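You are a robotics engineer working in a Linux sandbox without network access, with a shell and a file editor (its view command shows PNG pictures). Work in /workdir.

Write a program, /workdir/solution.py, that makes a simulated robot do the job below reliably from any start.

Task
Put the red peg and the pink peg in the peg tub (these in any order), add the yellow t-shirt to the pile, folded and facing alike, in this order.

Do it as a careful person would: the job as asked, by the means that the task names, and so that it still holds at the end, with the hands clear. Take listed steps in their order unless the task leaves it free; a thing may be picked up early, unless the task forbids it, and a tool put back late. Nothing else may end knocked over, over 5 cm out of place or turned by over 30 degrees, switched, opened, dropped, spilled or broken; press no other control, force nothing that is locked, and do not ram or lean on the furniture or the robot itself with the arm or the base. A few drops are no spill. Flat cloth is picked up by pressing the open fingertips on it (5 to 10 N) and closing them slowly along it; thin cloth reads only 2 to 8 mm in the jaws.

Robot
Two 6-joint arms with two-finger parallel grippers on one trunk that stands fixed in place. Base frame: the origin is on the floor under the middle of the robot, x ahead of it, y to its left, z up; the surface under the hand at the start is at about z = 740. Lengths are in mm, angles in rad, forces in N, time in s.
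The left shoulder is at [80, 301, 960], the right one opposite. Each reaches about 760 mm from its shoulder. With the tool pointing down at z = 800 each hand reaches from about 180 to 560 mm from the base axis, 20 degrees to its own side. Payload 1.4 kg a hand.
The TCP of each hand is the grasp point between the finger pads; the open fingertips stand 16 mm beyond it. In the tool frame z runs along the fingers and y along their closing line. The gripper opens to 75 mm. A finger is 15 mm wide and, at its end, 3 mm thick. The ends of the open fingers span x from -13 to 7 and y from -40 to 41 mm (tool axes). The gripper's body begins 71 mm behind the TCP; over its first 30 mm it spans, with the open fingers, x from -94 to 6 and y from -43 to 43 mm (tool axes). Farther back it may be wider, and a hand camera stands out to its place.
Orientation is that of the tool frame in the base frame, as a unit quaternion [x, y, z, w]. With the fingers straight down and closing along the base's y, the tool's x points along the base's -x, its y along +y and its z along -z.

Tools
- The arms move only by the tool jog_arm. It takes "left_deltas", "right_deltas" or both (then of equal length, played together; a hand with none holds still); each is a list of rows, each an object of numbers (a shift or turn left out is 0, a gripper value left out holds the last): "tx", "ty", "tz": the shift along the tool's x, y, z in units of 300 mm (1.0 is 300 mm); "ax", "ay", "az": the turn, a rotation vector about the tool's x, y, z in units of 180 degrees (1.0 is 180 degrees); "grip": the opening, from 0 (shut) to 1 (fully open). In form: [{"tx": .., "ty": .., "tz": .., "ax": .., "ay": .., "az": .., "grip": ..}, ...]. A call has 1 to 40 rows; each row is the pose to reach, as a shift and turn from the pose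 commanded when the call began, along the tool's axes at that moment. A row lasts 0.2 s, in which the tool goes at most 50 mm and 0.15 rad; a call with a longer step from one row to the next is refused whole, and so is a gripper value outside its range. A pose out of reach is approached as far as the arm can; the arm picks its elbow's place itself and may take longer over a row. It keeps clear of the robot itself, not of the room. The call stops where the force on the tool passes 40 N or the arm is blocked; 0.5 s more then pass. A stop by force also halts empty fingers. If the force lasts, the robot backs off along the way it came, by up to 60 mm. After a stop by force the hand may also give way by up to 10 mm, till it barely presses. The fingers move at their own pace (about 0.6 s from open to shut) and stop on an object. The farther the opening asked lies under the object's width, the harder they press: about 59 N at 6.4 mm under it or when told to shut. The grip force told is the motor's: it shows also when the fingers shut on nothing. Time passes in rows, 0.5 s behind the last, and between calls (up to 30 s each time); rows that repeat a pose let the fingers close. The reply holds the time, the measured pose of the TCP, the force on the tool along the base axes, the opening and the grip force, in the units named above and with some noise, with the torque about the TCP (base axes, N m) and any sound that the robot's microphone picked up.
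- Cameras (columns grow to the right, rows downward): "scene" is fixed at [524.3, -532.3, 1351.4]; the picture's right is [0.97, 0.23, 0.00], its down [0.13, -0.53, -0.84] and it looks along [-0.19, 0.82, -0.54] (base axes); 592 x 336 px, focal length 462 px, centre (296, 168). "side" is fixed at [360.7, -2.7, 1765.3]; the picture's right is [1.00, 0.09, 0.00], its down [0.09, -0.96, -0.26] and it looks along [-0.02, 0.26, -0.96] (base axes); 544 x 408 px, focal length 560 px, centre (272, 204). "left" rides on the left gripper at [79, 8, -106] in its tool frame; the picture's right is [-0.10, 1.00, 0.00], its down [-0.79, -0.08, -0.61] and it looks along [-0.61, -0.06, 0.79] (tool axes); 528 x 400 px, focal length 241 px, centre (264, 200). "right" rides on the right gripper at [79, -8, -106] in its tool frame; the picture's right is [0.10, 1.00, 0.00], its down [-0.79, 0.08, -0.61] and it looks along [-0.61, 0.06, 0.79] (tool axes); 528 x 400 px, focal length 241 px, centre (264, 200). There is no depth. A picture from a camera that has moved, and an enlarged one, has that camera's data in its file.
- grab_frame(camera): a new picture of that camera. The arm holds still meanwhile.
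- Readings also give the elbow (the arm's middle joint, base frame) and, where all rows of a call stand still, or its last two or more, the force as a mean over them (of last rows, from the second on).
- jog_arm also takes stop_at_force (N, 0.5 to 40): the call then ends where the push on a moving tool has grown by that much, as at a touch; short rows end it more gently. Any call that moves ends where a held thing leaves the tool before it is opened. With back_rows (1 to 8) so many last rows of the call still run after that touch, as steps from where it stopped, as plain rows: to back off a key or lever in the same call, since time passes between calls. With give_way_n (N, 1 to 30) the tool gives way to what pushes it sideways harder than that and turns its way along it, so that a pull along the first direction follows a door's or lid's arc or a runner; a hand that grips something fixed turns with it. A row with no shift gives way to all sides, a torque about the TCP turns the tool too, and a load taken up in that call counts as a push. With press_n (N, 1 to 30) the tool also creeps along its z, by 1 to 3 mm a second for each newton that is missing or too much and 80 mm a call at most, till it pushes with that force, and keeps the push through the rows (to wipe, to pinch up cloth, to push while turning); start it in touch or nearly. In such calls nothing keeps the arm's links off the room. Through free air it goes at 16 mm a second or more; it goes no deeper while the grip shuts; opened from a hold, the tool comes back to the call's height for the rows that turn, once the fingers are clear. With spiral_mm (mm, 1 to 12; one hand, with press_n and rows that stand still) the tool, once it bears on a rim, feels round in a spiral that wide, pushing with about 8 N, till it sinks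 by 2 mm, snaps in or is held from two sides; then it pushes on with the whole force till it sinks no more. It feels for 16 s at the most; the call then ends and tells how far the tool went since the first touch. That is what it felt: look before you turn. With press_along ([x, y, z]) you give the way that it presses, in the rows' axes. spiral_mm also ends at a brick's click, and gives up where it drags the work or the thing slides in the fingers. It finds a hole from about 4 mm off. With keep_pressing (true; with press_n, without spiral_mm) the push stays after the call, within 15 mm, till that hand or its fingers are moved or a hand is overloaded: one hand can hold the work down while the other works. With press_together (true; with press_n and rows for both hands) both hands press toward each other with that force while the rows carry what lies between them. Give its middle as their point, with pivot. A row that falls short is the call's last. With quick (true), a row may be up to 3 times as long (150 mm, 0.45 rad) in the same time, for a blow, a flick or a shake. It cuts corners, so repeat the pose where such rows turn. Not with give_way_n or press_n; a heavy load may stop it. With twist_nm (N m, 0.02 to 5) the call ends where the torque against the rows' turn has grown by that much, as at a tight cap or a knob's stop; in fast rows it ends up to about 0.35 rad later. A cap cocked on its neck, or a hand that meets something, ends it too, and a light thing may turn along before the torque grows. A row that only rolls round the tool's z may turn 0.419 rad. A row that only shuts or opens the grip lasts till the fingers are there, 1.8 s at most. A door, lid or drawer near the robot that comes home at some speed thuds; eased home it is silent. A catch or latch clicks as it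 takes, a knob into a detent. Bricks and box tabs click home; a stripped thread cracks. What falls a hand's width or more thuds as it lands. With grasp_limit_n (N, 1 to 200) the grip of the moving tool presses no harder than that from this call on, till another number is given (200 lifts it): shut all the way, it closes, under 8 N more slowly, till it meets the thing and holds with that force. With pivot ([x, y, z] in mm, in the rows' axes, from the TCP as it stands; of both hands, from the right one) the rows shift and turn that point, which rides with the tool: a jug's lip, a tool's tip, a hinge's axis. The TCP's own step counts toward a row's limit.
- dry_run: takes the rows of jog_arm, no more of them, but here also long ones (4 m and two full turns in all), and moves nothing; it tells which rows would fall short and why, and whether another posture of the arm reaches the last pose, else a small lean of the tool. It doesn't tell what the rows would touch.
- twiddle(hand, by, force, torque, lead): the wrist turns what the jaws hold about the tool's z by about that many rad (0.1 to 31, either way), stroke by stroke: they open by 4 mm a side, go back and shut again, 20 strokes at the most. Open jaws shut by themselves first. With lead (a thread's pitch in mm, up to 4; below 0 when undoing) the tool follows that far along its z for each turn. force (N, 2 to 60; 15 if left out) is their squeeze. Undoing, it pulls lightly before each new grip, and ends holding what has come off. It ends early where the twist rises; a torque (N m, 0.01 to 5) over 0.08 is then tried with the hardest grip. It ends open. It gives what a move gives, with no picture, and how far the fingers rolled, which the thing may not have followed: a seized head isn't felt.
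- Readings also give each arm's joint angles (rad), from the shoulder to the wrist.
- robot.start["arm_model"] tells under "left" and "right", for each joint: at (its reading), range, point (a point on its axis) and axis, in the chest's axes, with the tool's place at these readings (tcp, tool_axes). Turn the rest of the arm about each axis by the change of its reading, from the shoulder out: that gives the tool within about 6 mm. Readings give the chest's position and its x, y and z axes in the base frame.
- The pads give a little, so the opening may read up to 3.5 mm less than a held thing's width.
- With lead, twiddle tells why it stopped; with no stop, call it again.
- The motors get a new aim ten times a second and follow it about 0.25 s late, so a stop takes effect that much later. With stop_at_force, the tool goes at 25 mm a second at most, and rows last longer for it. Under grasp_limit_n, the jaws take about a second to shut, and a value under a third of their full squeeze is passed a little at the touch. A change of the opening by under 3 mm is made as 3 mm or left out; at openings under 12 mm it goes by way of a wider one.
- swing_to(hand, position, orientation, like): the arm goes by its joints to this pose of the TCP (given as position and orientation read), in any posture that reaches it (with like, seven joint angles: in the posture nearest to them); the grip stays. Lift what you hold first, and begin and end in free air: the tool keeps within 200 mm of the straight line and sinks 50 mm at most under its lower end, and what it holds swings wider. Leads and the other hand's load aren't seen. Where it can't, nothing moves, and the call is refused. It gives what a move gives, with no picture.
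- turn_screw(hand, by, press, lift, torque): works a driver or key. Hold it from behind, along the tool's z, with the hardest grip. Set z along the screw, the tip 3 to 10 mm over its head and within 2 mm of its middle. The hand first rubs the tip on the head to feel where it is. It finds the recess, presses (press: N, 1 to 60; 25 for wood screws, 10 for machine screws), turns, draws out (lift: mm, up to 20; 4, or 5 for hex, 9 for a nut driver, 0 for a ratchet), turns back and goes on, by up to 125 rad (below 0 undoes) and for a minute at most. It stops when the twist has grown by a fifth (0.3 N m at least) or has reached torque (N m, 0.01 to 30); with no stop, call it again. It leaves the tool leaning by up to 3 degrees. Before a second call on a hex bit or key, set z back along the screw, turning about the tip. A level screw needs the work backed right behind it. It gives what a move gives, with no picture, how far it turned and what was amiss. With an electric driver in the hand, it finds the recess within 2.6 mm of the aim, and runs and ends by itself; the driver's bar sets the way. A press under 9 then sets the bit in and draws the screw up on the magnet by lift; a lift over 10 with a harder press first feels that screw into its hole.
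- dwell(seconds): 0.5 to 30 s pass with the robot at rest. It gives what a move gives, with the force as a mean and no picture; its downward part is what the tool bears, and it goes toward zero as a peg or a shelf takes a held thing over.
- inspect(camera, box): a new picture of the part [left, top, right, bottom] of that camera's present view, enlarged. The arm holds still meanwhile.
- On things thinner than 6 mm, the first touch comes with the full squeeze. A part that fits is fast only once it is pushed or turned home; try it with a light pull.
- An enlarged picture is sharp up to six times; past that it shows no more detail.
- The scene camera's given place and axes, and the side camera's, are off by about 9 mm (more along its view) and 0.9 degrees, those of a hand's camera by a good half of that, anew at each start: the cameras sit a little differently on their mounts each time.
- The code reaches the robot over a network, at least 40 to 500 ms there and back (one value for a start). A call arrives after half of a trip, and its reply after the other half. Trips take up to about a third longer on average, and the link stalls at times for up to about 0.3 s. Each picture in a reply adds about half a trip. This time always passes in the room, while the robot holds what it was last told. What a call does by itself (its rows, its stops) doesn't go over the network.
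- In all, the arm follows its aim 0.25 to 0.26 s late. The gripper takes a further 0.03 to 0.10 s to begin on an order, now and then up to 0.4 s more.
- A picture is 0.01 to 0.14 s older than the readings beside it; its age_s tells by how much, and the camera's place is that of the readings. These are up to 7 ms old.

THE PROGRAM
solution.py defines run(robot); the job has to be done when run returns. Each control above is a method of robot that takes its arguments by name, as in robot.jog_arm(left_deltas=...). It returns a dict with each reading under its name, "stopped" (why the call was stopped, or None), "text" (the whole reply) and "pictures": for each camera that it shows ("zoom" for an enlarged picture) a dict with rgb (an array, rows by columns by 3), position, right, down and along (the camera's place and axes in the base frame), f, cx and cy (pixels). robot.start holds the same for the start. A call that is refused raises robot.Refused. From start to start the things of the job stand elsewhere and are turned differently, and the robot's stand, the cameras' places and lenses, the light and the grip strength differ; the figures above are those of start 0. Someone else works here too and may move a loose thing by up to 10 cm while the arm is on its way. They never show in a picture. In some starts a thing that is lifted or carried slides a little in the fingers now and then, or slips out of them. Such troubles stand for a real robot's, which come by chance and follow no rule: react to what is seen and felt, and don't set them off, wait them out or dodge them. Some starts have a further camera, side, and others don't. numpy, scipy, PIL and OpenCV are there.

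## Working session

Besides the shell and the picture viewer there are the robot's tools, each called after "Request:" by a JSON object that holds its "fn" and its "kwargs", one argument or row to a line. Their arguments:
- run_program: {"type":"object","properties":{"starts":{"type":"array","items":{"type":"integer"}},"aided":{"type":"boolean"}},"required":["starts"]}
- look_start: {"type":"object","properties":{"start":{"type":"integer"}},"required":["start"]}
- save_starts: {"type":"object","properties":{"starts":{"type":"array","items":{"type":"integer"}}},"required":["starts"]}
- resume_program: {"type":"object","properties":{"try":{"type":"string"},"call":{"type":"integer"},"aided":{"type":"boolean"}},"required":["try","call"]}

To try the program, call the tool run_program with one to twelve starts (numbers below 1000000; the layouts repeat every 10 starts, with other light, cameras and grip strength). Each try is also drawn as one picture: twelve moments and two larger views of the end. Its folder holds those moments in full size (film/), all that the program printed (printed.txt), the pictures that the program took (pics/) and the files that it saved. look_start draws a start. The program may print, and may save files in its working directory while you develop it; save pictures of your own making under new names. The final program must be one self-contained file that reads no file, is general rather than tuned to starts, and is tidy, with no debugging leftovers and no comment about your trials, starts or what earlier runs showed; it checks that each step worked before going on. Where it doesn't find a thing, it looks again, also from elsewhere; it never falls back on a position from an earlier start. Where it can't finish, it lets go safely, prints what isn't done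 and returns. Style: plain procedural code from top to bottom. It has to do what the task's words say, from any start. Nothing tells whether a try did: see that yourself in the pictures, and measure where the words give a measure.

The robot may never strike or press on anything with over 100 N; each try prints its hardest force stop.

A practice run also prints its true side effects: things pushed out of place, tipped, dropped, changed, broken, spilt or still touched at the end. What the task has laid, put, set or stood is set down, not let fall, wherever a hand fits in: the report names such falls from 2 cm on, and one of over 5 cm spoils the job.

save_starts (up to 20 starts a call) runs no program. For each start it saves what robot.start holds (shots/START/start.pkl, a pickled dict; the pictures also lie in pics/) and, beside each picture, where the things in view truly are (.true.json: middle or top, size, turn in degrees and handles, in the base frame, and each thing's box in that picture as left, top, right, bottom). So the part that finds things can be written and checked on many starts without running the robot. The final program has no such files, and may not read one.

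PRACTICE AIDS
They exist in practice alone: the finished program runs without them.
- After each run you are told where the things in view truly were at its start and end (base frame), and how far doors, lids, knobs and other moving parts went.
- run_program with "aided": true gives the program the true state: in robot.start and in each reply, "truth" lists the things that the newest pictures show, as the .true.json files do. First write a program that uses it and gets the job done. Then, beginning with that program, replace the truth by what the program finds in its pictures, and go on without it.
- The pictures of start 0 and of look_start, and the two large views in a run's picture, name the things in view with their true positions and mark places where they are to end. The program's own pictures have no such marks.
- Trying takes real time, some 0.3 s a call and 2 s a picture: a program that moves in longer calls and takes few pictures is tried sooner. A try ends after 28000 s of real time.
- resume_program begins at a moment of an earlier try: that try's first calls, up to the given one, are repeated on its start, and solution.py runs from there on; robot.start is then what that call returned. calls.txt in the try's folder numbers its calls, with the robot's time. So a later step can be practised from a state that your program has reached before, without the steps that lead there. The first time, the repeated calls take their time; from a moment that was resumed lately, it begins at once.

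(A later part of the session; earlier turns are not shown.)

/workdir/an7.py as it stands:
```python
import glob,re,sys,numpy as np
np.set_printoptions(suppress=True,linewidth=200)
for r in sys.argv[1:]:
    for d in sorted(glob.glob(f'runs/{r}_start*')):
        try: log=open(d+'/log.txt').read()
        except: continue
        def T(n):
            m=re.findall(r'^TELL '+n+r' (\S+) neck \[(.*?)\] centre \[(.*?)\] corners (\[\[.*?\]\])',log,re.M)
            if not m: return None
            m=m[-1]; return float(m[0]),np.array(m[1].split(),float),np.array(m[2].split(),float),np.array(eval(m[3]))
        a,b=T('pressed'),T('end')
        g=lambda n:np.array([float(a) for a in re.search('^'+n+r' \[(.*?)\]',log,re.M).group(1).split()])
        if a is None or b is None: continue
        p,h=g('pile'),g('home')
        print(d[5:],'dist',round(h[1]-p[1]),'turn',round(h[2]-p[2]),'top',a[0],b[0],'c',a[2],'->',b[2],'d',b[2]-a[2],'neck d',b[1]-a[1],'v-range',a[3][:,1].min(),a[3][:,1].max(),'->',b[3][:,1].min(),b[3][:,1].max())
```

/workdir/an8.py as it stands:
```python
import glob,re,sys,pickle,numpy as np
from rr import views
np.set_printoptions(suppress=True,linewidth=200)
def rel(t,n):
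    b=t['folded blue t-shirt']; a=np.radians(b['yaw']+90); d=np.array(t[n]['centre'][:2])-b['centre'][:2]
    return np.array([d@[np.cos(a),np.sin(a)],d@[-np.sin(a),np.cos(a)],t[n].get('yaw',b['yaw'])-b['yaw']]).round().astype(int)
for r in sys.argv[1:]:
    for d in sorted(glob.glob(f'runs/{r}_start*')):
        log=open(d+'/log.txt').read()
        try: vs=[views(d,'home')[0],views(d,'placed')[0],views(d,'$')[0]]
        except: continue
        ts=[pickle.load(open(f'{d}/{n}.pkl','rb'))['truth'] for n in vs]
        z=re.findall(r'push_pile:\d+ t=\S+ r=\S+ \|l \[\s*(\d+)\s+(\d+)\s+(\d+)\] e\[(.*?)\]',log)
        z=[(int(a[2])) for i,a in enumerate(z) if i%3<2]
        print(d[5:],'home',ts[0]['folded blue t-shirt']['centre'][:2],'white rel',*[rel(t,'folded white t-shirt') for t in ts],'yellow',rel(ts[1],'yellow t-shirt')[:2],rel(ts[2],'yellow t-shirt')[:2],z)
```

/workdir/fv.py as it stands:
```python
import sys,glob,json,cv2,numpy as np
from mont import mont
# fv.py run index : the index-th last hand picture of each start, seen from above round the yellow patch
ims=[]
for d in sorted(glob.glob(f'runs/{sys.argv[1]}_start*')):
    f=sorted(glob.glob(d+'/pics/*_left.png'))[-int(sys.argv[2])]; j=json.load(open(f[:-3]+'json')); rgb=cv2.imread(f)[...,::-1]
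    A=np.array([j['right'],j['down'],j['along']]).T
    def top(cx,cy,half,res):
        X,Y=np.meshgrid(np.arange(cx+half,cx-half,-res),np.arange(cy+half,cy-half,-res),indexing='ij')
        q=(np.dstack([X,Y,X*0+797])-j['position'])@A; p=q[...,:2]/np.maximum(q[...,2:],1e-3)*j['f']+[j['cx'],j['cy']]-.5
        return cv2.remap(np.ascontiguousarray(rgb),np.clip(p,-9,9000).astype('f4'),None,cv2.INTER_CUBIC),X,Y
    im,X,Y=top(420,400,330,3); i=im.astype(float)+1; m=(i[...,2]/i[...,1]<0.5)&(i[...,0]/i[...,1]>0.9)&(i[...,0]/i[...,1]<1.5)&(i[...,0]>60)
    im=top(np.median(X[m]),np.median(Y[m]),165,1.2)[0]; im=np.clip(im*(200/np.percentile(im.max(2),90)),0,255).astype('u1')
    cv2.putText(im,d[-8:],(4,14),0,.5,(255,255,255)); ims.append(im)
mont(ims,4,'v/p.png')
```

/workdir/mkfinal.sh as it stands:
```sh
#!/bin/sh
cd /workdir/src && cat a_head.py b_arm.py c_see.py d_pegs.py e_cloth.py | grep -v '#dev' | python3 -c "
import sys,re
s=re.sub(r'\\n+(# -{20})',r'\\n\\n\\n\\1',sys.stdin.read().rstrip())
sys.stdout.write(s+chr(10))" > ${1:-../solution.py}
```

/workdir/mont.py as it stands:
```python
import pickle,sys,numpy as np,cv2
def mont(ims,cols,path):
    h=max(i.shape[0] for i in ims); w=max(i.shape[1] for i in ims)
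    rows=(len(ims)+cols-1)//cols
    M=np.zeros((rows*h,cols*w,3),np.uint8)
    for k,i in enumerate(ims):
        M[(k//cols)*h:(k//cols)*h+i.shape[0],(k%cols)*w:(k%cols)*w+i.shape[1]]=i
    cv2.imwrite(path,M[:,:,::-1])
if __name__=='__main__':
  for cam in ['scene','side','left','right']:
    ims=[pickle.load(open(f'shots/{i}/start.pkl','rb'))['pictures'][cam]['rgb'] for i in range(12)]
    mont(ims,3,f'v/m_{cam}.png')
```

Request:
{"fn": "run_program", "kwargs": {
  "starts": [220,221,222,223,224,225,226,227,228,229,231,236],
  "aided": true
}}

```text
start 220: the program ran to its end; ended at 459 s after 209 calls; force stops 0; side effects: none; picture: runs/057_start220/film.png
truly, at the start (base frame, mm): red peg middle [286.0, 262.0, 748.0], turned -32.0 degrees; peg tub middle [622.0, 402.0, 757.0], turned -75.0 degrees; pink peg middle [454.0, 266.0, 748.0], turned -16.0 degrees; yellow t-shirt middle [491.0, 50.0, 742.0], its own corners (two of the hem, then the upper outer ends) [[259.0, -117.0, 742.0], [260.0, 216.0, 742.0], [606.0, 302.0, 743.0], [606.0, -203.0, 743.0]], the middle of its top edge [694.0, 50.0, 742.0], 100% lying open; folded blue t-shirt middle [376.0, 452.0, 771.0], turned -88.0 degrees; folded white t-shirt middle [374.0, 456.0, 750.0], turned -91.0 degrees; side panel middle [285.0, -345.0, 768.0], turned -90.0 degrees; side panel middle [337.0, -345.0, 768.0], turned -90.0 degrees; green roof middle [425.0, -341.0, 750.0], turned -90.0 degrees
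truly, at the end (base frame, mm): red peg middle [638.0, 410.0, 752.0], turned 107.0 degrees; peg tub middle [623.0, 402.0, 757.0], turned -75.0 degrees; pink peg middle [614.0, 400.0, 752.0], turned 106.0 degrees; yellow t-shirt middle [364.0, 442.0, 793.0], its own corners (two of the hem, then the upper outer ends) [[445.0, 465.0, 783.0], [445.0, 407.0, 793.0], [405.0, 490.0, 805.0], [391.0, 519.0, 806.0]], the middle of its top edge [482.0, 445.0, 783.0], 29% lying open; side panel middle [285.0, -345.0, 768.0], turned -90.0 degrees; side panel middle [337.0, -345.0, 768.0], turned -90.0 degrees; folded blue t-shirt middle [379.0, 445.0, 771.0], turned -85.0 degrees; folded white t-shirt middle [379.0, 450.0, 750.0], turned -87.0 degrees; long bench middle [295.0, -500.0, 749.0], turned -90.0 degrees; green roof middle [425.0, -341.0, 750.0], turned -90.0 degrees; long bench middle [295.0, -615.0, 749.0], turned -90.0 degrees; floor board middle [548.0, -445.0, 779.0], turned -90.0 degrees; driver seat middle [295.0, -710.0, 757.0], turned -90.0 degrees; windscreen frame middle [295.0, -765.0, 768.0], turned -90.0 degrees

start 221: the program ran to its end; ended at 455 s after 204 calls; force stops 0; side effects: none; picture: runs/057_start221/film.png
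truly, at the start (base frame, mm): red peg middle [249.0, 363.0, 748.0], turned 19.0 degrees; peg tub middle [612.0, 552.0, 757.0], turned 76.0 degrees; pink peg middle [387.0, 326.0, 748.0], turned 36.0 degrees; yellow t-shirt middle [441.0, 100.0, 742.0], its own corners (two of the hem, then the upper outer ends) [[209.0, -67.0, 742.0], [210.0, 266.0, 742.0], [556.0, 352.0, 743.0], [556.0, -153.0, 743.0]], the middle of its top edge [644.0, 100.0, 742.0], 100% lying open; folded blue t-shirt middle [378.0, 548.0, 771.0], turned -101.0 degrees; folded white t-shirt middle [376.0, 548.0, 750.0], turned -104.0 degrees; side panel middle [287.0, -295.0, 768.0], turned -90.0 degrees; side panel middle [235.0, -295.0, 768.0], turned -90.0 degrees; green roof middle [375.0, -291.0, 750.0], turned -90.0 degrees
truly, at the end (base frame, mm): red peg middle [630.0, 551.0, 752.0], turned 82.0 degrees; peg tub middle [619.0, 553.0, 757.0], turned 77.0 degrees; pink peg middle [607.0, 553.0, 752.0], turned 77.0 degrees; yellow t-shirt middle [360.0, 536.0, 793.0], its own corners (two of the hem, then the upper outer ends) [[451.0, 560.0, 783.0], [420.0, 468.0, 795.0], [400.0, 585.0, 801.0], [401.0, 622.0, 799.0]], the middle of its top edge [474.0, 532.0, 783.0], 28% lying open; side panel middle [287.0, -295.0, 768.0], turned -90.0 degrees; side panel middle [235.0, -295.0, 768.0], turned -90.0 degrees; long bench middle [245.0, -450.0, 749.0], turned -90.0 degrees; green roof middle [375.0, -291.0, 750.0], turned -90.0 degrees; folded blue t-shirt middle [375.0, 540.0, 771.0], turned -91.0 degrees; folded white t-shirt middle [373.0, 540.0, 750.0], turned -93.0 degrees; long bench middle [245.0, -565.0, 749.0], turned -90.0 degrees; floor board middle [498.0, -395.0, 779.0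], turned -90.0 degrees; driver seat middle [245.0, -660.0, 757.0], turned -90.0 degrees; windscreen frame middle [245.0, -715.0, 768.0], turned -90.0 degrees; leaflet middle [643.0, -560.0, 873.0], turned -90.0 degrees

start 222: the program ran to its end; ended at 385 s after 204 calls; force stops 0; side effects: none; picture: runs/057_start222/film.png
truly, at the start (base frame, mm): red peg middle [305.0, 283.0, 748.0], turned 0.0 degrees; peg tub middle [717.0, 515.0, 757.0], turned -89.0 degrees; pink peg middle [313.0, 244.0, 748.0], turned -3.0 degrees; yellow t-shirt middle [491.0, 50.0, 742.0], its own corners (two of the hem, then the upper outer ends) [[259.0, -117.0, 742.0], [260.0, 216.0, 742.0], [606.0, 302.0, 743.0], [606.0, -203.0, 743.0]], the middle of its top edge [694.0, 50.0, 742.0], 100% lying open; folded blue t-shirt middle [401.0, 462.0, 771.0], turned -86.0 degrees; folded white t-shirt middle [402.0, 468.0, 750.0], turned -89.0 degrees; side panel middle [285.0, -345.0, 768.0], turned -90.0 degrees; side panel middle [337.0, -345.0, 768.0], turned -90.0 degrees
truly, at the end (base frame, mm): red peg middle [721.0, 512.0, 752.0], turned 110.0 degrees; peg tub middle [705.0, 510.0, 757.0], turned -86.0 degrees; pink peg middle [685.0, 508.0, 753.0], turned 108.0 degrees; yellow t-shirt middle [394.0, 453.0, 793.0], its own corners (two of the hem, then the upper outer ends) [[479.0, 467.0, 783.0], [473.0, 413.0, 793.0], [432.0, 506.0, 801.0], [418.0, 535.0, 799.0]], the middle of its top edge [509.0, 470.0, 783.0], 27% lying open; side panel middle [285.0, -345.0, 768.0], turned -90.0 degrees; side panel middle [337.0, -345.0, 768.0], turned -90.0 degrees; folded blue t-shirt middle [399.0, 454.0, 771.0], turned -81.0 degrees; folded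 white t-shirt middle [399.0, 461.0, 750.0], turned -83.0 degrees; long bench middle [295.0, -500.0, 749.0], turned -90.0 degrees; green roof middle [425.0, -341.0, 750.0], turned -90.0 degrees; long bench middle [295.0, -615.0, 749.0], turned -90.0 degrees; floor board middle [548.0, -445.0, 779.0], turned -90.0 degrees; driver seat middle [295.0, -710.0, 757.0], turned -90.0 degrees

start 223: the program ran to its end; ended at 444 s after 214 calls; force stops 0; side effects: none; picture: runs/057_start223/film.png
truly, at the start (base frame, mm): red peg middle [311.0, 307.0, 748.0], turned 2.0 degrees; peg tub middle [645.0, 447.0, 757.0], turned 120.0 degrees; pink peg middle [416.0, 334.0, 748.0], turned -7.0 degrees; yellow t-shirt middle [491.0, 100.0, 742.0], its own corners (two of the hem, then the upper outer ends) [[259.0, -67.0, 742.0], [260.0, 266.0, 742.0], [606.0, 352.0, 743.0], [606.0, -153.0, 743.0]], the middle of its top edge [694.0, 100.0, 742.0], 100% lying open; folded blue t-shirt middle [384.0, 492.0, 771.0], turned -82.0 degrees; folded white t-shirt middle [384.0, 500.0, 750.0], turned -84.0 degrees; side panel middle [285.0, -295.0, 768.0], turned -90.0 degrees; side panel middle [337.0, -295.0, 768.0], turned -90.0 degrees; green roof middle [425.0, -291.0, 750.0], turned -90.0 degrees
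truly, at the end (base frame, mm): red peg middle [660.0, 459.0, 752.0], turned 119.0 degrees; peg tub middle [645.0, 447.0, 757.0], turned 120.0 degrees; pink peg middle [636.0, 447.0, 752.0], turned 121.0 degrees; yellow t-shirt middle [383.0, 495.0, 794.0], its own corners (two of the hem, then the upper outer ends) [[469.0, 512.0, 784.0], [465.0, 462.0, 795.0], [416.0, 553.0, 802.0], [388.0, 571.0, 801.0]], the middle of its top edge [493.0, 516.0, 784.0], 27% lying open; side panel middle [285.0, -295.0, 768.0], turned -90.0 degrees; side panel middle [337.0, -295.0, 768.0], turned -90.0 degrees; long bench middle [295.0, -450.0, 749.0], turned -90.0 degrees; folded blue t-shirt middle [390.0, 487.0, 771.0], turned -77.0 degrees; folded white t-shirt middle [389.0, 495.0, 750.0], turned -79.0 degrees; green roof middle [425.0, -291.0, 750.0], turned -90.0 degrees; long bench middle [295.0, -565.0, 749.0], turned -90.0 degrees; floor board middle [548.0, -395.0, 779.0], turned -90.0 degrees; driver seat middle [295.0, -660.0, 757.0], turned -90.0 degrees; windscreen frame middle [295.0, -715.0, 768.0], turned -90.0 degrees

start 224: the program ran to its end; ended at 366 s after 192 calls; force stops 0; side effects: none; picture: runs/057_start224/film.png
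truly, at the start (base frame, mm): red peg middle [295.0, 330.0, 748.0], turned 8.0 degrees; peg tub middle [663.0, 443.0, 757.0], turned 142.0 degrees; pink peg middle [411.0, 286.0, 748.0], turned -7.0 degrees; yellow t-shirt middle [491.0, 100.0, 742.0], its own corners (two of the hem, then the upper outer ends) [[259.0, -67.0, 742.0], [260.0, 266.0, 742.0], [606.0, 352.0, 743.0], [606.0, -153.0, 743.0]], the middle of its top edge [694.0, 100.0, 742.0], 100% lying open; folded blue t-shirt middle [403.0, 480.0, 771.0], turned -81.0 degrees; folded white t-shirt middle [403.0, 489.0, 750.0], turned -84.0 degrees; side panel middle [285.0, -295.0, 768.0], turned -90.0 degrees; side panel middle [337.0, -295.0, 768.0], turned -90.0 degrees; green roof middle [425.0, -291.0, 750.0], turned -90.0 degrees
truly, at the end (base frame, mm): red peg middle [674.0, 456.0, 752.0], turned -37.0 degrees; peg tub middle [667.0, 445.0, 757.0], turned 141.0 degrees; pink peg middle [651.0, 438.0, 753.0], turned -35.0 degrees; yellow t-shirt middle [398.0, 472.0, 794.0], its own corners (two of the hem, then the upper outer ends) [[470.0, 523.0, 785.0], [493.0, 421.0, 790.0], [428.0, 527.0, 806.0], [415.0, 564.0, 802.0]], the middle of its top edge [516.0, 492.0, 783.0], 30% lying open; side panel middle [285.0, -295.0, 768.0], turned -90.0 degrees; side panel middle [337.0, -295.0, 768.0], turned -90.0 degrees; long bench middle [295.0, -450.0, 749.0], turned -90.0 degrees; folded blue t-shirt middle [406.0, 477.0, 771.0], turned -77.0 degrees; folded white t-shirt middle [405.0, 482.0, 750.0], turned -80.0 degrees; green roof middle [425.0, -291.0, 750.0], turned -90.0 degrees; long bench middle [295.0, -565.0, 749.0], turned -90.0 degrees; driver seat middle [295.0, -660.0,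 757.0], turned -90.0 degrees; floor board middle [548.0, -395.0, 779.0], turned -90.0 degrees; windscreen frame middle [295.0, -715.0, 768.0], turned -90.0 degrees

start 225: the program ran to its end; ended at 451 s after 212 calls; force stops 0; side effects: none; picture: runs/057_start225/film.png
truly, at the start (base frame, mm): red peg middle [303.0, 308.0, 748.0], turned 7.0 degrees; peg tub middle [664.0, 557.0, 757.0], turned -90.0 degrees; pink peg middle [409.0, 339.0, 748.0], turned 17.0 degrees; yellow t-shirt middle [491.0, 100.0, 742.0], its own corners (two of the hem, then the upper outer ends) [[259.0, -67.0, 742.0], [260.0, 266.0, 742.0], [606.0, 352.0, 743.0], [606.0, -153.0, 743.0]], the middle of its top edge [694.0, 100.0, 742.0], 100% lying open; folded blue t-shirt middle [373.0, 487.0, 771.0], turned -89.0 degrees; folded white t-shirt middle [371.0, 490.0, 750.0], turned -91.0 degrees; side panel middle [285.0, -295.0, 768.0], turned -90.0 degrees; side panel middle [337.0, -295.0, 768.0], turned -90.0 degrees; green roof middle [425.0, -291.0, 750.0], turned -90.0 degrees
truly, at the end (base frame, mm): red peg middle [673.0, 553.0, 752.0], turned 94.0 degrees; peg tub middle [655.0, 554.0, 757.0], turned -88.0 degrees; pink peg middle [631.0, 549.0, 753.0], turned 101.0 degrees; yellow t-shirt middle [368.0, 487.0, 794.0], its own corners (two of the hem, then the upper outer ends) [[474.0, 534.0, 783.0], [435.0, 435.0, 794.0], [406.0, 542.0, 802.0], [396.0, 553.0, 792.0]], the middle of its top edge [480.0, 503.0, 784.0], 27% lying open; side panel middle [285.0, -295.0, 768.0], turned -90.0 degrees; side panel middle [337.0, -295.0, 768.0], turned -90.0 degrees; long bench middle [295.0, -450.0, 749.0], turned -90.0 degrees; folded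 blue t-shirt middle [371.0, 480.0, 771.0], turned -85.0 degrees; folded white t-shirt middle [372.0, 484.0, 750.0], turned -87.0 degrees; green roof middle [425.0, -291.0, 750.0], turned -90.0 degrees; long bench middle [295.0, -565.0, 749.0], turned -90.0 degrees; floor board middle [548.0, -395.0, 779.0], turned -90.0 degrees; driver seat middle [295.0, -660.0, 757.0], turned -90.0 degrees; windscreen frame middle [295.0, -715.0, 768.0], turned -90.0 degrees

start 226: the program ran to its end; ended at 393 s after 204 calls; force stops 0; side effects: none; picture: runs/057_start226/film.png
truly, at the start (base frame, mm): red peg middle [276.0, 341.0, 748.0], turned -11.0 degrees; peg tub middle [609.0, 493.0, 757.0], turned -164.0 degrees; pink peg middle [375.0, 341.0, 748.0], turned 0.0 degrees; yellow t-shirt middle [441.0, 150.0, 742.0], its own corners (two of the hem, then the upper outer ends) [[210.0, -17.0, 742.0], [210.0, 316.0, 742.0], [556.0, 402.0, 743.0], [556.0, -103.0, 743.0]], the middle of its top edge [644.0, 150.0, 742.0], 100% lying open; side panel middle [287.0, -245.0, 768.0], turned -90.0 degrees; side panel middle [235.0, -245.0, 768.0], turned -90.0 degrees; folded blue t-shirt middle [351.0, 541.0, 771.0], turned -90.0 degrees; green roof middle [375.0, -241.0, 750.0], turned -90.0 degrees; folded white t-shirt middle [349.0, 543.0, 750.0], turned -93.0 degrees
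truly, at the end (base frame, mm): red peg middle [601.0, 509.0, 752.0], turned 15.0 degrees; peg tub middle [611.0, 493.0, 757.0], turned -164.0 degrees; pink peg middle [609.0, 487.0, 752.0], turned 18.0 degrees; yellow t-shirt middle [344.0, 533.0, 793.0], its own corners (two of the hem, then the upper outer ends) [[423.0, 552.0, 783.0], [445.0, 522.0, 791.0], [379.0, 593.0, 806.0], [364.0, 611.0, 808.0]], the middle of its top edge [459.0, 542.0, 783.0], 28% lying open; long bench middle [245.0, -400.0, 749.0], turned -90.0 degrees; side panel middle [287.0, -245.0, 768.0], turned -90.0 degrees; side panel middle [235.0, -245.0, 768.0], turned -90.0 degrees; long bench middle [245.0, -515.0, 749.0], turned -90.0 degrees; green roof middle [375.0, -241.0, 750.0], turned -90.0 degrees; folded blue t-shirt middle [356.0, 533.0, 771.0], turned -87.0 degrees; folded white t-shirt middle [357.0, 536.0, 750.0], turned -89.0 degrees; floor board middle [498.0, -345.0, 779.0], turned -90.0 degrees; driver seat middle [245.0, -610.0, 757.0], turned -90.0 degrees; windscreen frame middle [245.0, -665.0, 768.0], turned -90.0 degrees; leaflet middle [643.0, -510.0, 873.0], turned -90.0 degrees

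start 227: the program ran to its end; ended at 373 s after 192 calls; force stops 0; side effects: none; picture: runs/057_start227/film.png
truly, at the start (base frame, mm): red peg middle [326.0, 288.0, 748.0], turned -3.0 degrees; peg tub middle [620.0, 589.0, 757.0], turned 71.0 degrees; pink peg middle [446.0, 307.0, 748.0], turned 21.0 degrees; yellow t-shirt middle [491.0, 100.0, 742.0], its own corners (two of the hem, then the upper outer ends) [[259.0, -67.0, 742.0], [260.0, 266.0, 742.0], [606.0, 352.0, 743.0], [606.0, -153.0, 743.0]], the middle of its top edge [694.0, 100.0, 742.0], 100% lying open; folded blue t-shirt middle [386.0, 492.0, 771.0], turned -81.0 degrees; folded white t-shirt middle [385.0, 501.0, 750.0], turned -83.0 degrees; side panel middle [285.0, -295.0, 768.0], turned -90.0 degrees; side panel middle [337.0, -295.0, 768.0], turned -90.0 degrees; green roof middle [425.0, -291.0, 750.0], turned -90.0 degrees
truly, at the end (base frame, mm): red peg middle [638.0, 584.0, 752.0], turned 74.0 degrees; peg tub middle [619.0, 588.0, 757.0], turned 71.0 degrees; pink peg middle [616.0, 586.0, 752.0], turned 68.0 degrees; yellow t-shirt middle [378.0, 480.0, 793.0], its own corners (two of the hem, then the upper outer ends) [[451.0, 512.0, 783.0], [471.0, 435.0, 795.0], [406.0, 539.0, 802.0], [391.0, 565.0, 803.0]], the middle of its top edge [491.0, 517.0, 783.0], 29% lying open; side panel middle [285.0, -295.0, 768.0], turned -90.0 degrees; side panel middle [337.0, -295.0, 768.0], turned -90.0 degrees; long bench middle [295.0, -450.0, 749.0], turned -90.0 degrees; folded blue t-shirt middle [390.0, 487.0, 771.0], turned -77.0 degrees; green roof middle [425.0, -291.0, 750.0], turned -90.0 degrees; folded white t-shirt middle [389.0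, 493.0, 750.0], turned -79.0 degrees; long bench middle [295.0, -565.0, 749.0], turned -90.0 degrees; floor board middle [548.0, -395.0, 779.0], turned -90.0 degrees; driver seat middle [295.0, -660.0, 757.0], turned -90.0 degrees; windscreen frame middle [295.0, -715.0, 768.0], turned -90.0 degrees

start 228: the program ran to its end; ended at 430 s after 204 calls; force stops 0; side effects: none; picture: runs/057_start228/film.png
truly, at the start (base frame, mm): red peg middle [283.0, 376.0, 748.0], turned -16.0 degrees; peg tub middle [704.0, 443.0, 757.0], turned -6.0 degrees; pink peg middle [418.0, 365.0, 748.0], turned 5.0 degrees; yellow t-shirt middle [491.0, 150.0, 742.0], its own corners (two of the hem, then the upper outer ends) [[260.0, -17.0, 742.0], [260.0, 316.0, 742.0], [606.0, 402.0, 743.0], [606.0, -103.0, 743.0]], the middle of its top edge [694.0, 150.0, 742.0], 100% lying open; side panel middle [285.0, -245.0, 768.0], turned -90.0 degrees; side panel middle [337.0, -245.0, 768.0], turned -90.0 degrees; folded blue t-shirt middle [397.0, 542.0, 771.0], turned -76.0 degrees; folded white t-shirt middle [396.0, 551.0, 750.0], turned -78.0 degrees; green roof middle [425.0, -241.0, 750.0], turned -90.0 degrees
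truly, at the end (base frame, mm): red peg middle [716.0, 456.0, 752.0], turned -33.0 degrees; peg tub middle [712.0, 446.0, 757.0], turned -7.0 degrees; pink peg middle [704.0, 437.0, 752.0], turned -27.0 degrees; yellow t-shirt middle [398.0, 530.0, 793.0], its own corners (two of the hem, then the upper outer ends) [[480.0, 581.0, 783.0], [501.0, 528.0, 794.0], [421.0, 587.0, 804.0], [399.0, 619.0, 794.0]], the middle of its top edge [505.0, 563.0, 784.0], 28% lying open; long bench middle [295.0, -400.0, 749.0], turned -90.0 degrees; side panel middle [285.0, -245.0, 768.0], turned -90.0 degrees; side panel middle [337.0, -245.0, 768.0], turned -90.0 degrees; long bench middle [295.0, -515.0, 749.0], turned -90.0 degrees; folded blue t-shirt middle [402.0, 532.0, 771.0], turned -73.0 degrees; green roof middle [425.0, -241.0, 750.0], turned -90.0 degrees; folded white t-shirt middle [401.0, 537.0, 750.0], turned -74.0 degrees; driver seat middle [295.0, -610.0, 757.0], turned -90.0 degrees; floor board middle [548.0, -345.0, 779.0], turned -90.0 degrees; windscreen frame middle [295.0, -665.0, 768.0], turned -90.0 degrees

start 229: the program ran to its end; ended at 359 s after 191 calls; force stops 0; side effects: none; picture: runs/057_start229/film.png
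truly, at the start (base frame, mm): red peg middle [277.0, 243.0, 748.0], turned -9.0 degrees; peg tub middle [656.0, 547.0, 757.0], turned 112.0 degrees; pink peg middle [338.0, 290.0, 748.0], turned 0.0 degrees; yellow t-shirt middle [491.0, 50.0, 742.0], its own corners (two of the hem, then the upper outer ends) [[259.0, -117.0, 742.0], [260.0, 216.0, 742.0], [606.0, 302.0, 743.0], [606.0, -203.0, 743.0]], the middle of its top edge [694.0, 50.0, 742.0], 100% lying open; folded blue t-shirt middle [391.0, 433.0, 771.0], turned -82.0 degrees; folded white t-shirt middle [391.0, 441.0, 750.0], turned -85.0 degrees; side panel middle [285.0, -345.0, 768.0], turned -90.0 degrees; side panel middle [337.0, -345.0, 768.0], turned -90.0 degrees; green roof middle [425.0, -341.0, 750.0], turned -90.0 degrees
truly, at the end (base frame, mm): red peg middle [661.0, 555.0, 752.0], turned 124.0 degrees; peg tub middle [650.0, 546.0, 757.0], turned 115.0 degrees; pink peg middle [643.0, 545.0, 752.0], turned 117.0 degrees; yellow t-shirt middle [389.0, 424.0, 794.0], its own corners (two of the hem, then the upper outer ends) [[479.0, 451.0, 789.0], [471.0, 391.0, 795.0], [417.0, 485.0, 800.0], [401.0, 508.0, 795.0]], the middle of its top edge [501.0, 452.0, 783.0], 27% lying open; side panel middle [285.0, -345.0, 768.0], turned -90.0 degrees; side panel middle [337.0, -345.0, 768.0], turned -90.0 degrees; folded blue t-shirt middle [395.0, 422.0, 771.0], turned -77.0 degrees; folded white t-shirt middle [394.0, 431.0, 750.0], turned -79.0 degrees; long bench middle [295.0, -500.0, 749.0], turned -90.0 degrees; green roof middle [425.0, -341.0, 750.0], turned -90.0 degrees; long bench middle [295.0, -615.0, 749.0], turned -90.0 degrees; floor board middle [548.0, -445.0, 779.0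], turned -90.0 degrees; driver seat middle [295.0, -710.0, 757.0], turned -90.0 degrees

start 231: the program ran to its end; ended at 390 s after 202 calls; force stops 0; side effects: none; picture: runs/057_start231/film.png
truly, at the start (base frame, mm): red peg middle [249.0, 363.0, 748.0], turned 19.0 degrees; peg tub middle [612.0, 552.0, 757.0], turned 76.0 degrees; pink peg middle [387.0, 326.0, 748.0], turned 36.0 degrees; yellow t-shirt middle [441.0, 100.0, 742.0], its own corners (two of the hem, then the upper outer ends) [[209.0, -67.0, 742.0], [210.0, 266.0, 742.0], [556.0, 352.0, 743.0], [556.0, -153.0, 743.0]], the middle of its top edge [644.0, 100.0, 742.0], 100% lying open; folded blue t-shirt middle [378.0, 548.0, 771.0], turned -101.0 degrees; folded white t-shirt middle [376.0, 548.0, 750.0], turned -104.0 degrees; side panel middle [287.0, -295.0, 768.0], turned -90.0 degrees; side panel middle [235.0, -295.0, 768.0], turned -90.0 degrees; green roof middle [375.0, -291.0, 750.0], turned -90.0 degrees
truly, at the end (base frame, mm): red peg middle [633.0, 549.0, 752.0], turned 76.0 degrees; peg tub middle [618.0, 554.0, 757.0], turned 77.0 degrees; pink peg middle [614.0, 553.0, 752.0], turned 69.0 degrees; yellow t-shirt middle [368.0, 539.0, 792.0], its own corners (two of the hem, then the upper outer ends) [[464.0, 558.0, 785.0], [438.0, 467.0, 790.0], [417.0, 581.0, 802.0], [408.0, 623.0, 799.0]], the middle of its top edge [484.0, 543.0, 783.0], 28% lying open; side panel middle [287.0, -295.0, 768.0], turned -90.0 degrees; side panel middle [235.0, -295.0, 768.0], turned -90.0 degrees; long bench middle [245.0, -450.0, 749.0], turned -90.0 degrees; green roof middle [375.0, -291.0, 750.0], turned -90.0 degrees; folded blue t-shirt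 middle [375.0, 545.0, 771.0], turned -90.0 degrees; folded white t-shirt middle [374.0, 544.0, 750.0], turned -92.0 degrees; long bench middle [245.0, -565.0, 749.0], turned -90.0 degrees; floor board middle [498.0, -395.0, 779.0], turned -90.0 degrees; driver seat middle [245.0, -660.0, 757.0], turned -90.0 degrees; leaflet middle [643.0, -560.0, 873.0], turned -90.0 degrees

start 236: the program ran to its end; ended at 398 s after 197 calls; force stops 0; side effects: none; picture: runs/057_start236/film.png
truly, at the start (base frame, mm): red peg middle [276.0, 341.0, 748.0], turned -11.0 degrees; peg tub middle [609.0, 493.0, 757.0], turned -164.0 degrees; pink peg middle [375.0, 341.0, 748.0], turned 0.0 degrees; yellow t-shirt middle [441.0, 150.0, 742.0], its own corners (two of the hem, then the upper outer ends) [[210.0, -17.0, 742.0], [210.0, 316.0, 742.0], [556.0, 402.0, 743.0], [556.0, -103.0, 743.0]], the middle of its top edge [644.0, 150.0, 742.0], 100% lying open; folded blue t-shirt middle [351.0, 541.0, 771.0], turned -90.0 degrees; folded white t-shirt middle [349.0, 543.0, 750.0], turned -93.0 degrees; side panel middle [287.0, -245.0, 768.0], turned -90.0 degrees; side panel middle [235.0, -245.0, 768.0], turned -90.0 degrees; green roof middle [375.0, -241.0, 750.0], turned -90.0 degrees
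truly, at the end (base frame, mm): red peg middle [610.0, 511.0, 752.0], turned 14.0 degrees; peg tub middle [610.0, 493.0, 757.0], turned -164.0 degrees; pink peg middle [612.0, 489.0, 752.0], turned 25.0 degrees; yellow t-shirt middle [331.0, 529.0, 792.0], its own corners (two of the hem, then the upper outer ends) [[406.0, 548.0, 783.0], [400.0, 462.0, 794.0], [363.0, 585.0, 801.0], [353.0, 610.0, 802.0]], the middle of its top edge [452.0, 538.0, 783.0], 30% lying open; long bench middle [245.0, -400.0, 749.0], turned -90.0 degrees; side panel middle [287.0, -245.0, 768.0], turned -90.0 degrees; side panel middle [235.0, -245.0, 768.0], turned -90.0 degrees; long bench middle [245.0, -515.0, 749.0], turned -90.0 degrees; green roof middle [375.0, -241.0, 750.0], turned -90.0 degrees; folded blue t-shirt middle [349.0, 534.0, 771.0], turned -87.0 degrees; folded white t-shirt middle [351.0, 537.0, 750.0], turned -89.0 degrees; floor board middle [498.0, -345.0, 779.0], turned -90.0 degrees; driver seat middle [245.0, -610.0, 757.0], turned -90.0 degrees; windscreen frame middle [245.0, -665.0, 768.0], turned -90.0 degrees; leaflet middle [643.0, -510.0, 873.0], turned -90.0 degrees
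```

```bash
cd /workdir; python3 an7.py 057; python3 an8.py 057; for d in runs/057*; do echo "$(basename $d) $(grep -E '^shoulder|^placed|^Done|^Not|^Stopped' $d/log.txt | tr '\n' ' ') $(grep -E '^TELL patted' $d/log.txt | cut -d' ' -f3- | sed 's/ends.*//')"; done; python3 rr.py 6 1.1 "(-145,145,-135,135,800)" 057 before placed; cp v/p.png v/q.png; python3 fv.py 057 1
```

```text
057_start220 dist 208 turn -7 top 813.0 813.0 c [-14.  -1.] -> [-15.  -2.] d [-1. -1.] neck d [-1.  0.] v-range -97 90 -> -97 90
057_start221 dist 311 turn -26 top 815.0 815.0 c [-15.  -4.] -> [-15.  -4.] d [0. 0.] neck d [0. 0.] v-range -105 92 -> -102 93
057_start222 dist 220 turn 0 top 811.0 811.0 c [-4. -1.] -> [-5. -0.] d [-1.  1.] neck d [0. 2.] v-range -99 82 -> -98 83
057_start223 dist 251 turn 2 top 815.0 815.0 c [-5.  9.] -> [-5.  9.] d [0. 0.] neck d [0. 0.] v-range -88 93 -> -88 93
057_start224 dist 248 turn 1 top 818.0 818.0 c [-8. -3.] -> [-9. -3.] d [-1.  0.] neck d [1. 2.] v-range -105 95 -> -103 94
057_start225 dist 248 turn -6 top 815.0 814.0 c [-2.  6.] -> [-2.  7.] d [0. 1.] neck d [0. 2.] v-range -84 92 -> -83 93
057_start226 dist 280 turn -8 top 814.0 814.0 c [-12.   2.] -> [-12.   1.] d [ 0. -1.] neck d [-1.  0.] v-range -102 92 -> -102 92
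057_start227 dist 257 turn 2 top 814.0 814.0 c [-13.  -5.] -> [-13.  -4.] d [0. 1.] neck d [0. 1.] v-range -100 85 -> -98 85
057_start228 dist 268 turn 11 top 814.0 814.0 c [-5.  0.] -> [-4. -1.] d [ 1. -1.] neck d [1. 2.] v-range -99 96 -> -98 97
057_start229 dist 188 turn 1 top 812.0 812.0 c [-4.  5.] -> [-5.  3.] d [-1. -2.] neck d [-1. -1.] v-range -90 91 -> -90 91
057_start231 dist 312 turn -24 top 813.0 813.0 c [-6. -7.] -> [-7. -6.] d [-1.  1.] neck d [0. 0.] v-range -102 88 -> -99 88
057_start236 dist 282 turn -10 top 814.0 814.0 c [-18.  -5.] -> [-18.  -4.] d [0. 1.] neck d [0. 3.] v-range -106 85 -> -104 86
057_start220 home [376.0, 452.0] white rel [-2  4 -3] [ 2  6 -3] [ 0  5 -2] yellow [-14  -1] [-15  -2] [744, 750, 747, 749]
057_start221 home [378.0, 548.0] white rel [-2  0 -3] [ 1  6 -2] [-2  0 -2] yellow [-15  -4] [-15  -4] [746, 748, 745, 747]
057_start222 home [401.0, 462.0] white rel [ 1  6 -3] [ 1  1 -3] [ 1  7 -2] yellow [-4 -1] [-5  0] [742, 744, 746, 746]
057_start223 home [384.0, 492.0] white rel [ 1  8 -2] [ 1  3 -2] [ 1  8 -2] yellow [-5  9] [-5  9] [741, 745, 743, 745]
057_start224 home [403.0, 480.0] white rel [ 1  9 -3] [ 0  3 -2] [ 0  5 -3] yellow [-8 -3] [-9 -3] [744, 748, 748, 753]
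057_start225 home [373.0, 487.0] white rel [-2  3 -2] [ 1  3 -2] [ 1  4 -2] yellow [-2  6] [-2  7] [742, 746, 745, 747]
057_start226 home [351.0, 541.0] white rel [-2  2 -3] [ 1  5 -3] [ 1  3 -2] yellow [-12   2] [-12   1] [744, 749, 745, 749]
057_start227 home [386.0, 492.0] white rel [ 0  9 -2] [ 0  3 -3] [ 0  6 -2] yellow [-13  -5] [-13  -4] [742, 745, 745, 745]
057_start228 home [397.0, 542.0] white rel [ 1  9 -2] [ 0  3 -2] [ 1  5 -1] yellow [-5  0] [-4 -1] [743, 747, 745, 750]
057_start229 home [391.0, 433.0] white rel [ 1  8 -3] [ 2  6 -3] [ 1  9 -2] yellow [-4  5] [-5  3] [741, 745, 745, 745]
057_start231 home [378.0, 548.0] white rel [-2  0 -3] [ 2  6 -3] [-1 -1 -2] yellow [-6 -7] [-7 -6] [746, 749, 746, 747]
057_start236 home [351.0, 541.0] white rel [-2  2 -3] [ 2  6 -3] [ 2  3 -2] yellow [-18  -5] [-18  -4] [743, 747, 745, 746]
057_start220 shoulder -99.6 95.0 -93.5 8.099999999999994 placed [ -2. -10.  -3.  -2.] Done.  813.0 neck [103.  -8.] centre [-14.  -1.] corners [[-100, -95], [90, -90], [93, 90], [-123, 84]] 
057_start221 shoulder -97.6 94.0 -93.5 8.0 placed [ -2. -12.  -1.  -2.] Done.  815.0 neck [99. -6.] centre [-15.  -4.] corners [[-100, -105], [87, -86], [86, 93], [-126, 72]] 
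057_start222 shoulder -97.5 100.5 -88.5 11.0 placed [ 8. -1.  1. -5.] Done.  811.0 neck [111.  -3.] centre [-5. -1.] corners [[-99, -92], [94, -93], [111, 78], [-110, 82]] 
057_start223 shoulder -82.6 103.0 -76.5 8.099999999999994 placed [10. -2. 15.  2.] Done.  815.0 neck [106.   5.] centre [-5.  9.] corners [[-98, -80], [88, -85], [101, 93], [-108, 88]] 
057_start224 shoulder -109.5 101.5 -91.5 18.0 placed [ 2. -4. -8.  0.] Done.  818.0 neck [109.  -3.] centre [-9. -1.] corners [[-93, -89], [98, -91], [97, 93], [-118, 77]] 
057_start225 shoulder -91.5 94.5 -81.5 12.0 placed [12.  4.  8.  3.] Done.  814.0 neck [110.  13.] centre [-2.  7.] corners [[-103, -78], [91, -80], [107, 93], [-105, 83]] 
057_start226 shoulder -90.5 106.0 -88.5 8.0 placed [-4. -8.  3.  1.] Done.  815.0 neck [103.   4.] centre [-12.   2.] corners [[-94, -102], [101, -80], [92, 92], [-127, 75]] 
057_start227 shoulder -100.5 100.5 -87.5 15.0 placed [-1. -5. -3. -5.] Done.  815.0 neck [104.   6.] centre [-14.  -5.] corners [[-102, -100], [99, -87], [97, 86], [-125, 63]] 
057_start228 shoulder -91.5 105.5 -79.5 14.0 placed [10. -7.  1.  0.] Done.  813.0 neck [107.   2.] centre [-5.  1.] corners [[-94, -96], [93, -89], [94, 98], [-110, 82]] 
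057_start229 shoulder -91.6 102.0 -85.5 8.099999999999994 placed [ 8.  0.  8. -3.] Done.  812.0 neck [110.   6.] centre [-5.  5.] corners [[-93, -86], [96, -87], [104, 92], [-113, 74]] 
057_start231 shoulder -99.6 100.5 -94.5 8.0 placed [10. -3. -1. -5.] Done.  814.0 neck [109.  -2.] centre [-6. -6.] corners [[-100, -102], [78, -106], [103, 88], [-114, 67]] 
057_start236 shoulder -101.5 100.5 -89.5 14.0 placed [-9. -7. -4. -5.] Done.  814.0 neck [103.   0.] centre [-18.  -4.] corners [[-100, -106], [100, -87], [90, 88], [-132, 76]] 
24
```

View /workdir/v/q.png

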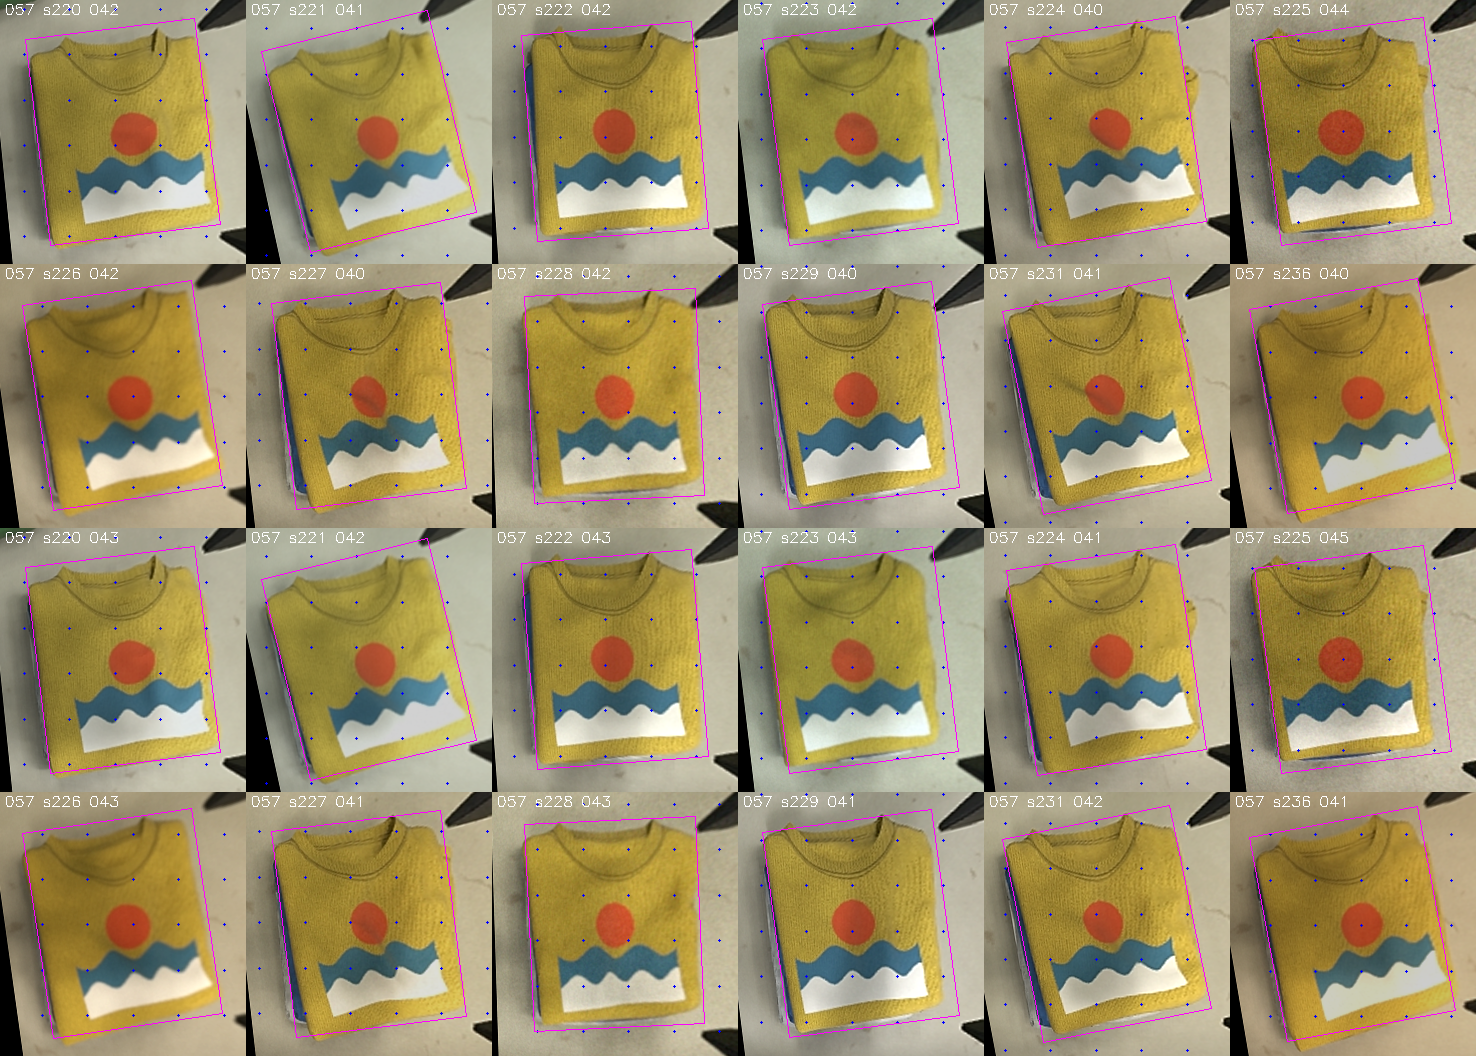

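View /workdir/v/p.png

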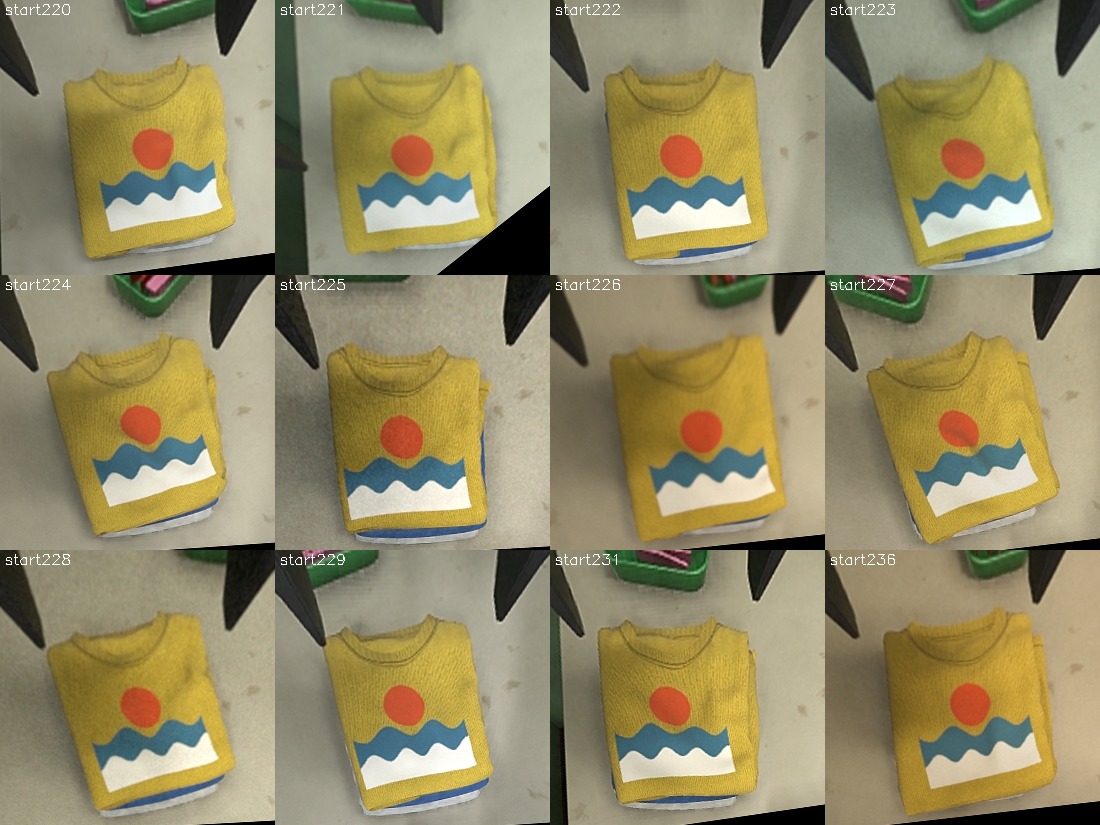

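```bash
cd /workdir && ./mkfinal.sh && python3 -m py_compile solution.py && diff v/final_049.py solution.py; grep -nE "say\(|tell\(|#dev|truth|open\(" solution.py; awk 'length>120' solution.py | wc -l; python3 -m pyflakes solution.py 2>/dev/null; cp solution.py v/final_058.py
```

```text
1163,1164c1163,1164
< TRAIL = {"left": 118.0, "right": 125.0}
< ALLOWANCE = {"left": (14.0, -4.0), "right": (11.0, 11.0)}
---
> TRAIL = {"left": 120.0, "right": 127.0}
> ALLOWANCE = {"left": (14.0, -2.0), "right": (11.0, 13.0)}
1186c1186
<     """Slide the pile to the goal frame, the open fingertips against the side of its lowest shirt."""
---
>     """Slide the pile to the goal frame, the open fingertips low against the side of its lowest shirt alone."""
1192c1192
<         return tip, (reaching("left", tip, yaw) if s < 0 else tool(yaw, -11)), None, -UP * push
---
>         return tip, (reaching("left", tip, yaw) if s < 0 else tool(yaw, -22)), None, -UP * push
1197c1197
<     low = np.clip(pose("left")[0][2], TABLE - 5, TABLE + 10) + 11
---
>     low = np.clip(pose("left")[0][2], TABLE - 5, TABLE + 10) + 4
1269,1270c1269,1270
< def misfit_on_pile(pile):
<     """How far the shirt's edges lie from the pile's at most."""
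---
> def outline_on_pile(pile):
>     """The yellow shirt as points of the pile's frame."""
1275c1275,1300
<     edges = np.percentile(points, (0.3, 99.7), axis=0) - np.outer((-0.5, 0.5), PILE_SIZE)
---
>     return points
> 
> 
> def draw_out_shoulder(pile):
>     """Pull the pleat out of the shoulder that was held, with a fingertip, so that it covers the layers below."""
>     points = outline_on_pile(pile)
>     side = np.percentile(border(points, 1, -1, 0, 80)[:, 1], 10)
>     end = edge_at(points, 0, 1, side + 22, side + 34)
>     shoulder = edge_at(points, 1, -1, end - 16, end - 6)
>     pull = np.clip(shoulder - side + 2, 8, 18)
> 
>     def place(by, height):
>         return at(to_base(pile, (end - 15, shoulder + 12 - by)), PILE_TOP + height)
> 
>     go("left", place(0, 70), reaching("left", place(0, 60), pile[2] - 85), 0.0)
>     move({"left": [(place(0, 38), None, None)]}, step=15)
>     settle(["left"])
>     drag = at(2 * unit(pile[2] - 90), -4)
>     move({"left": [(place(0, 16), None, None), (place(0, 6), None, None, -UP * 4)]}, step=(8, 4))
>     move({"left": [(place(pull, 6), None, None, drag)] * 2}, step=4)
>     move({"left": [(place(pull, 30), None, None), (place(pull, 90), None, 75.0)]}, step=(8, 30))
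> 
> 
> def misfit_on_pile(pile):
>     """How far the shirt's edges lie from the pile's at most."""
>     edges = np.percentile(outline_on_pile(pile), (0.3, 99.7), axis=0) - np.outer((-0.5, 0.5), PILE_SIZE)
1291a1317
>         draw_out_shoulder(pile)
0
```

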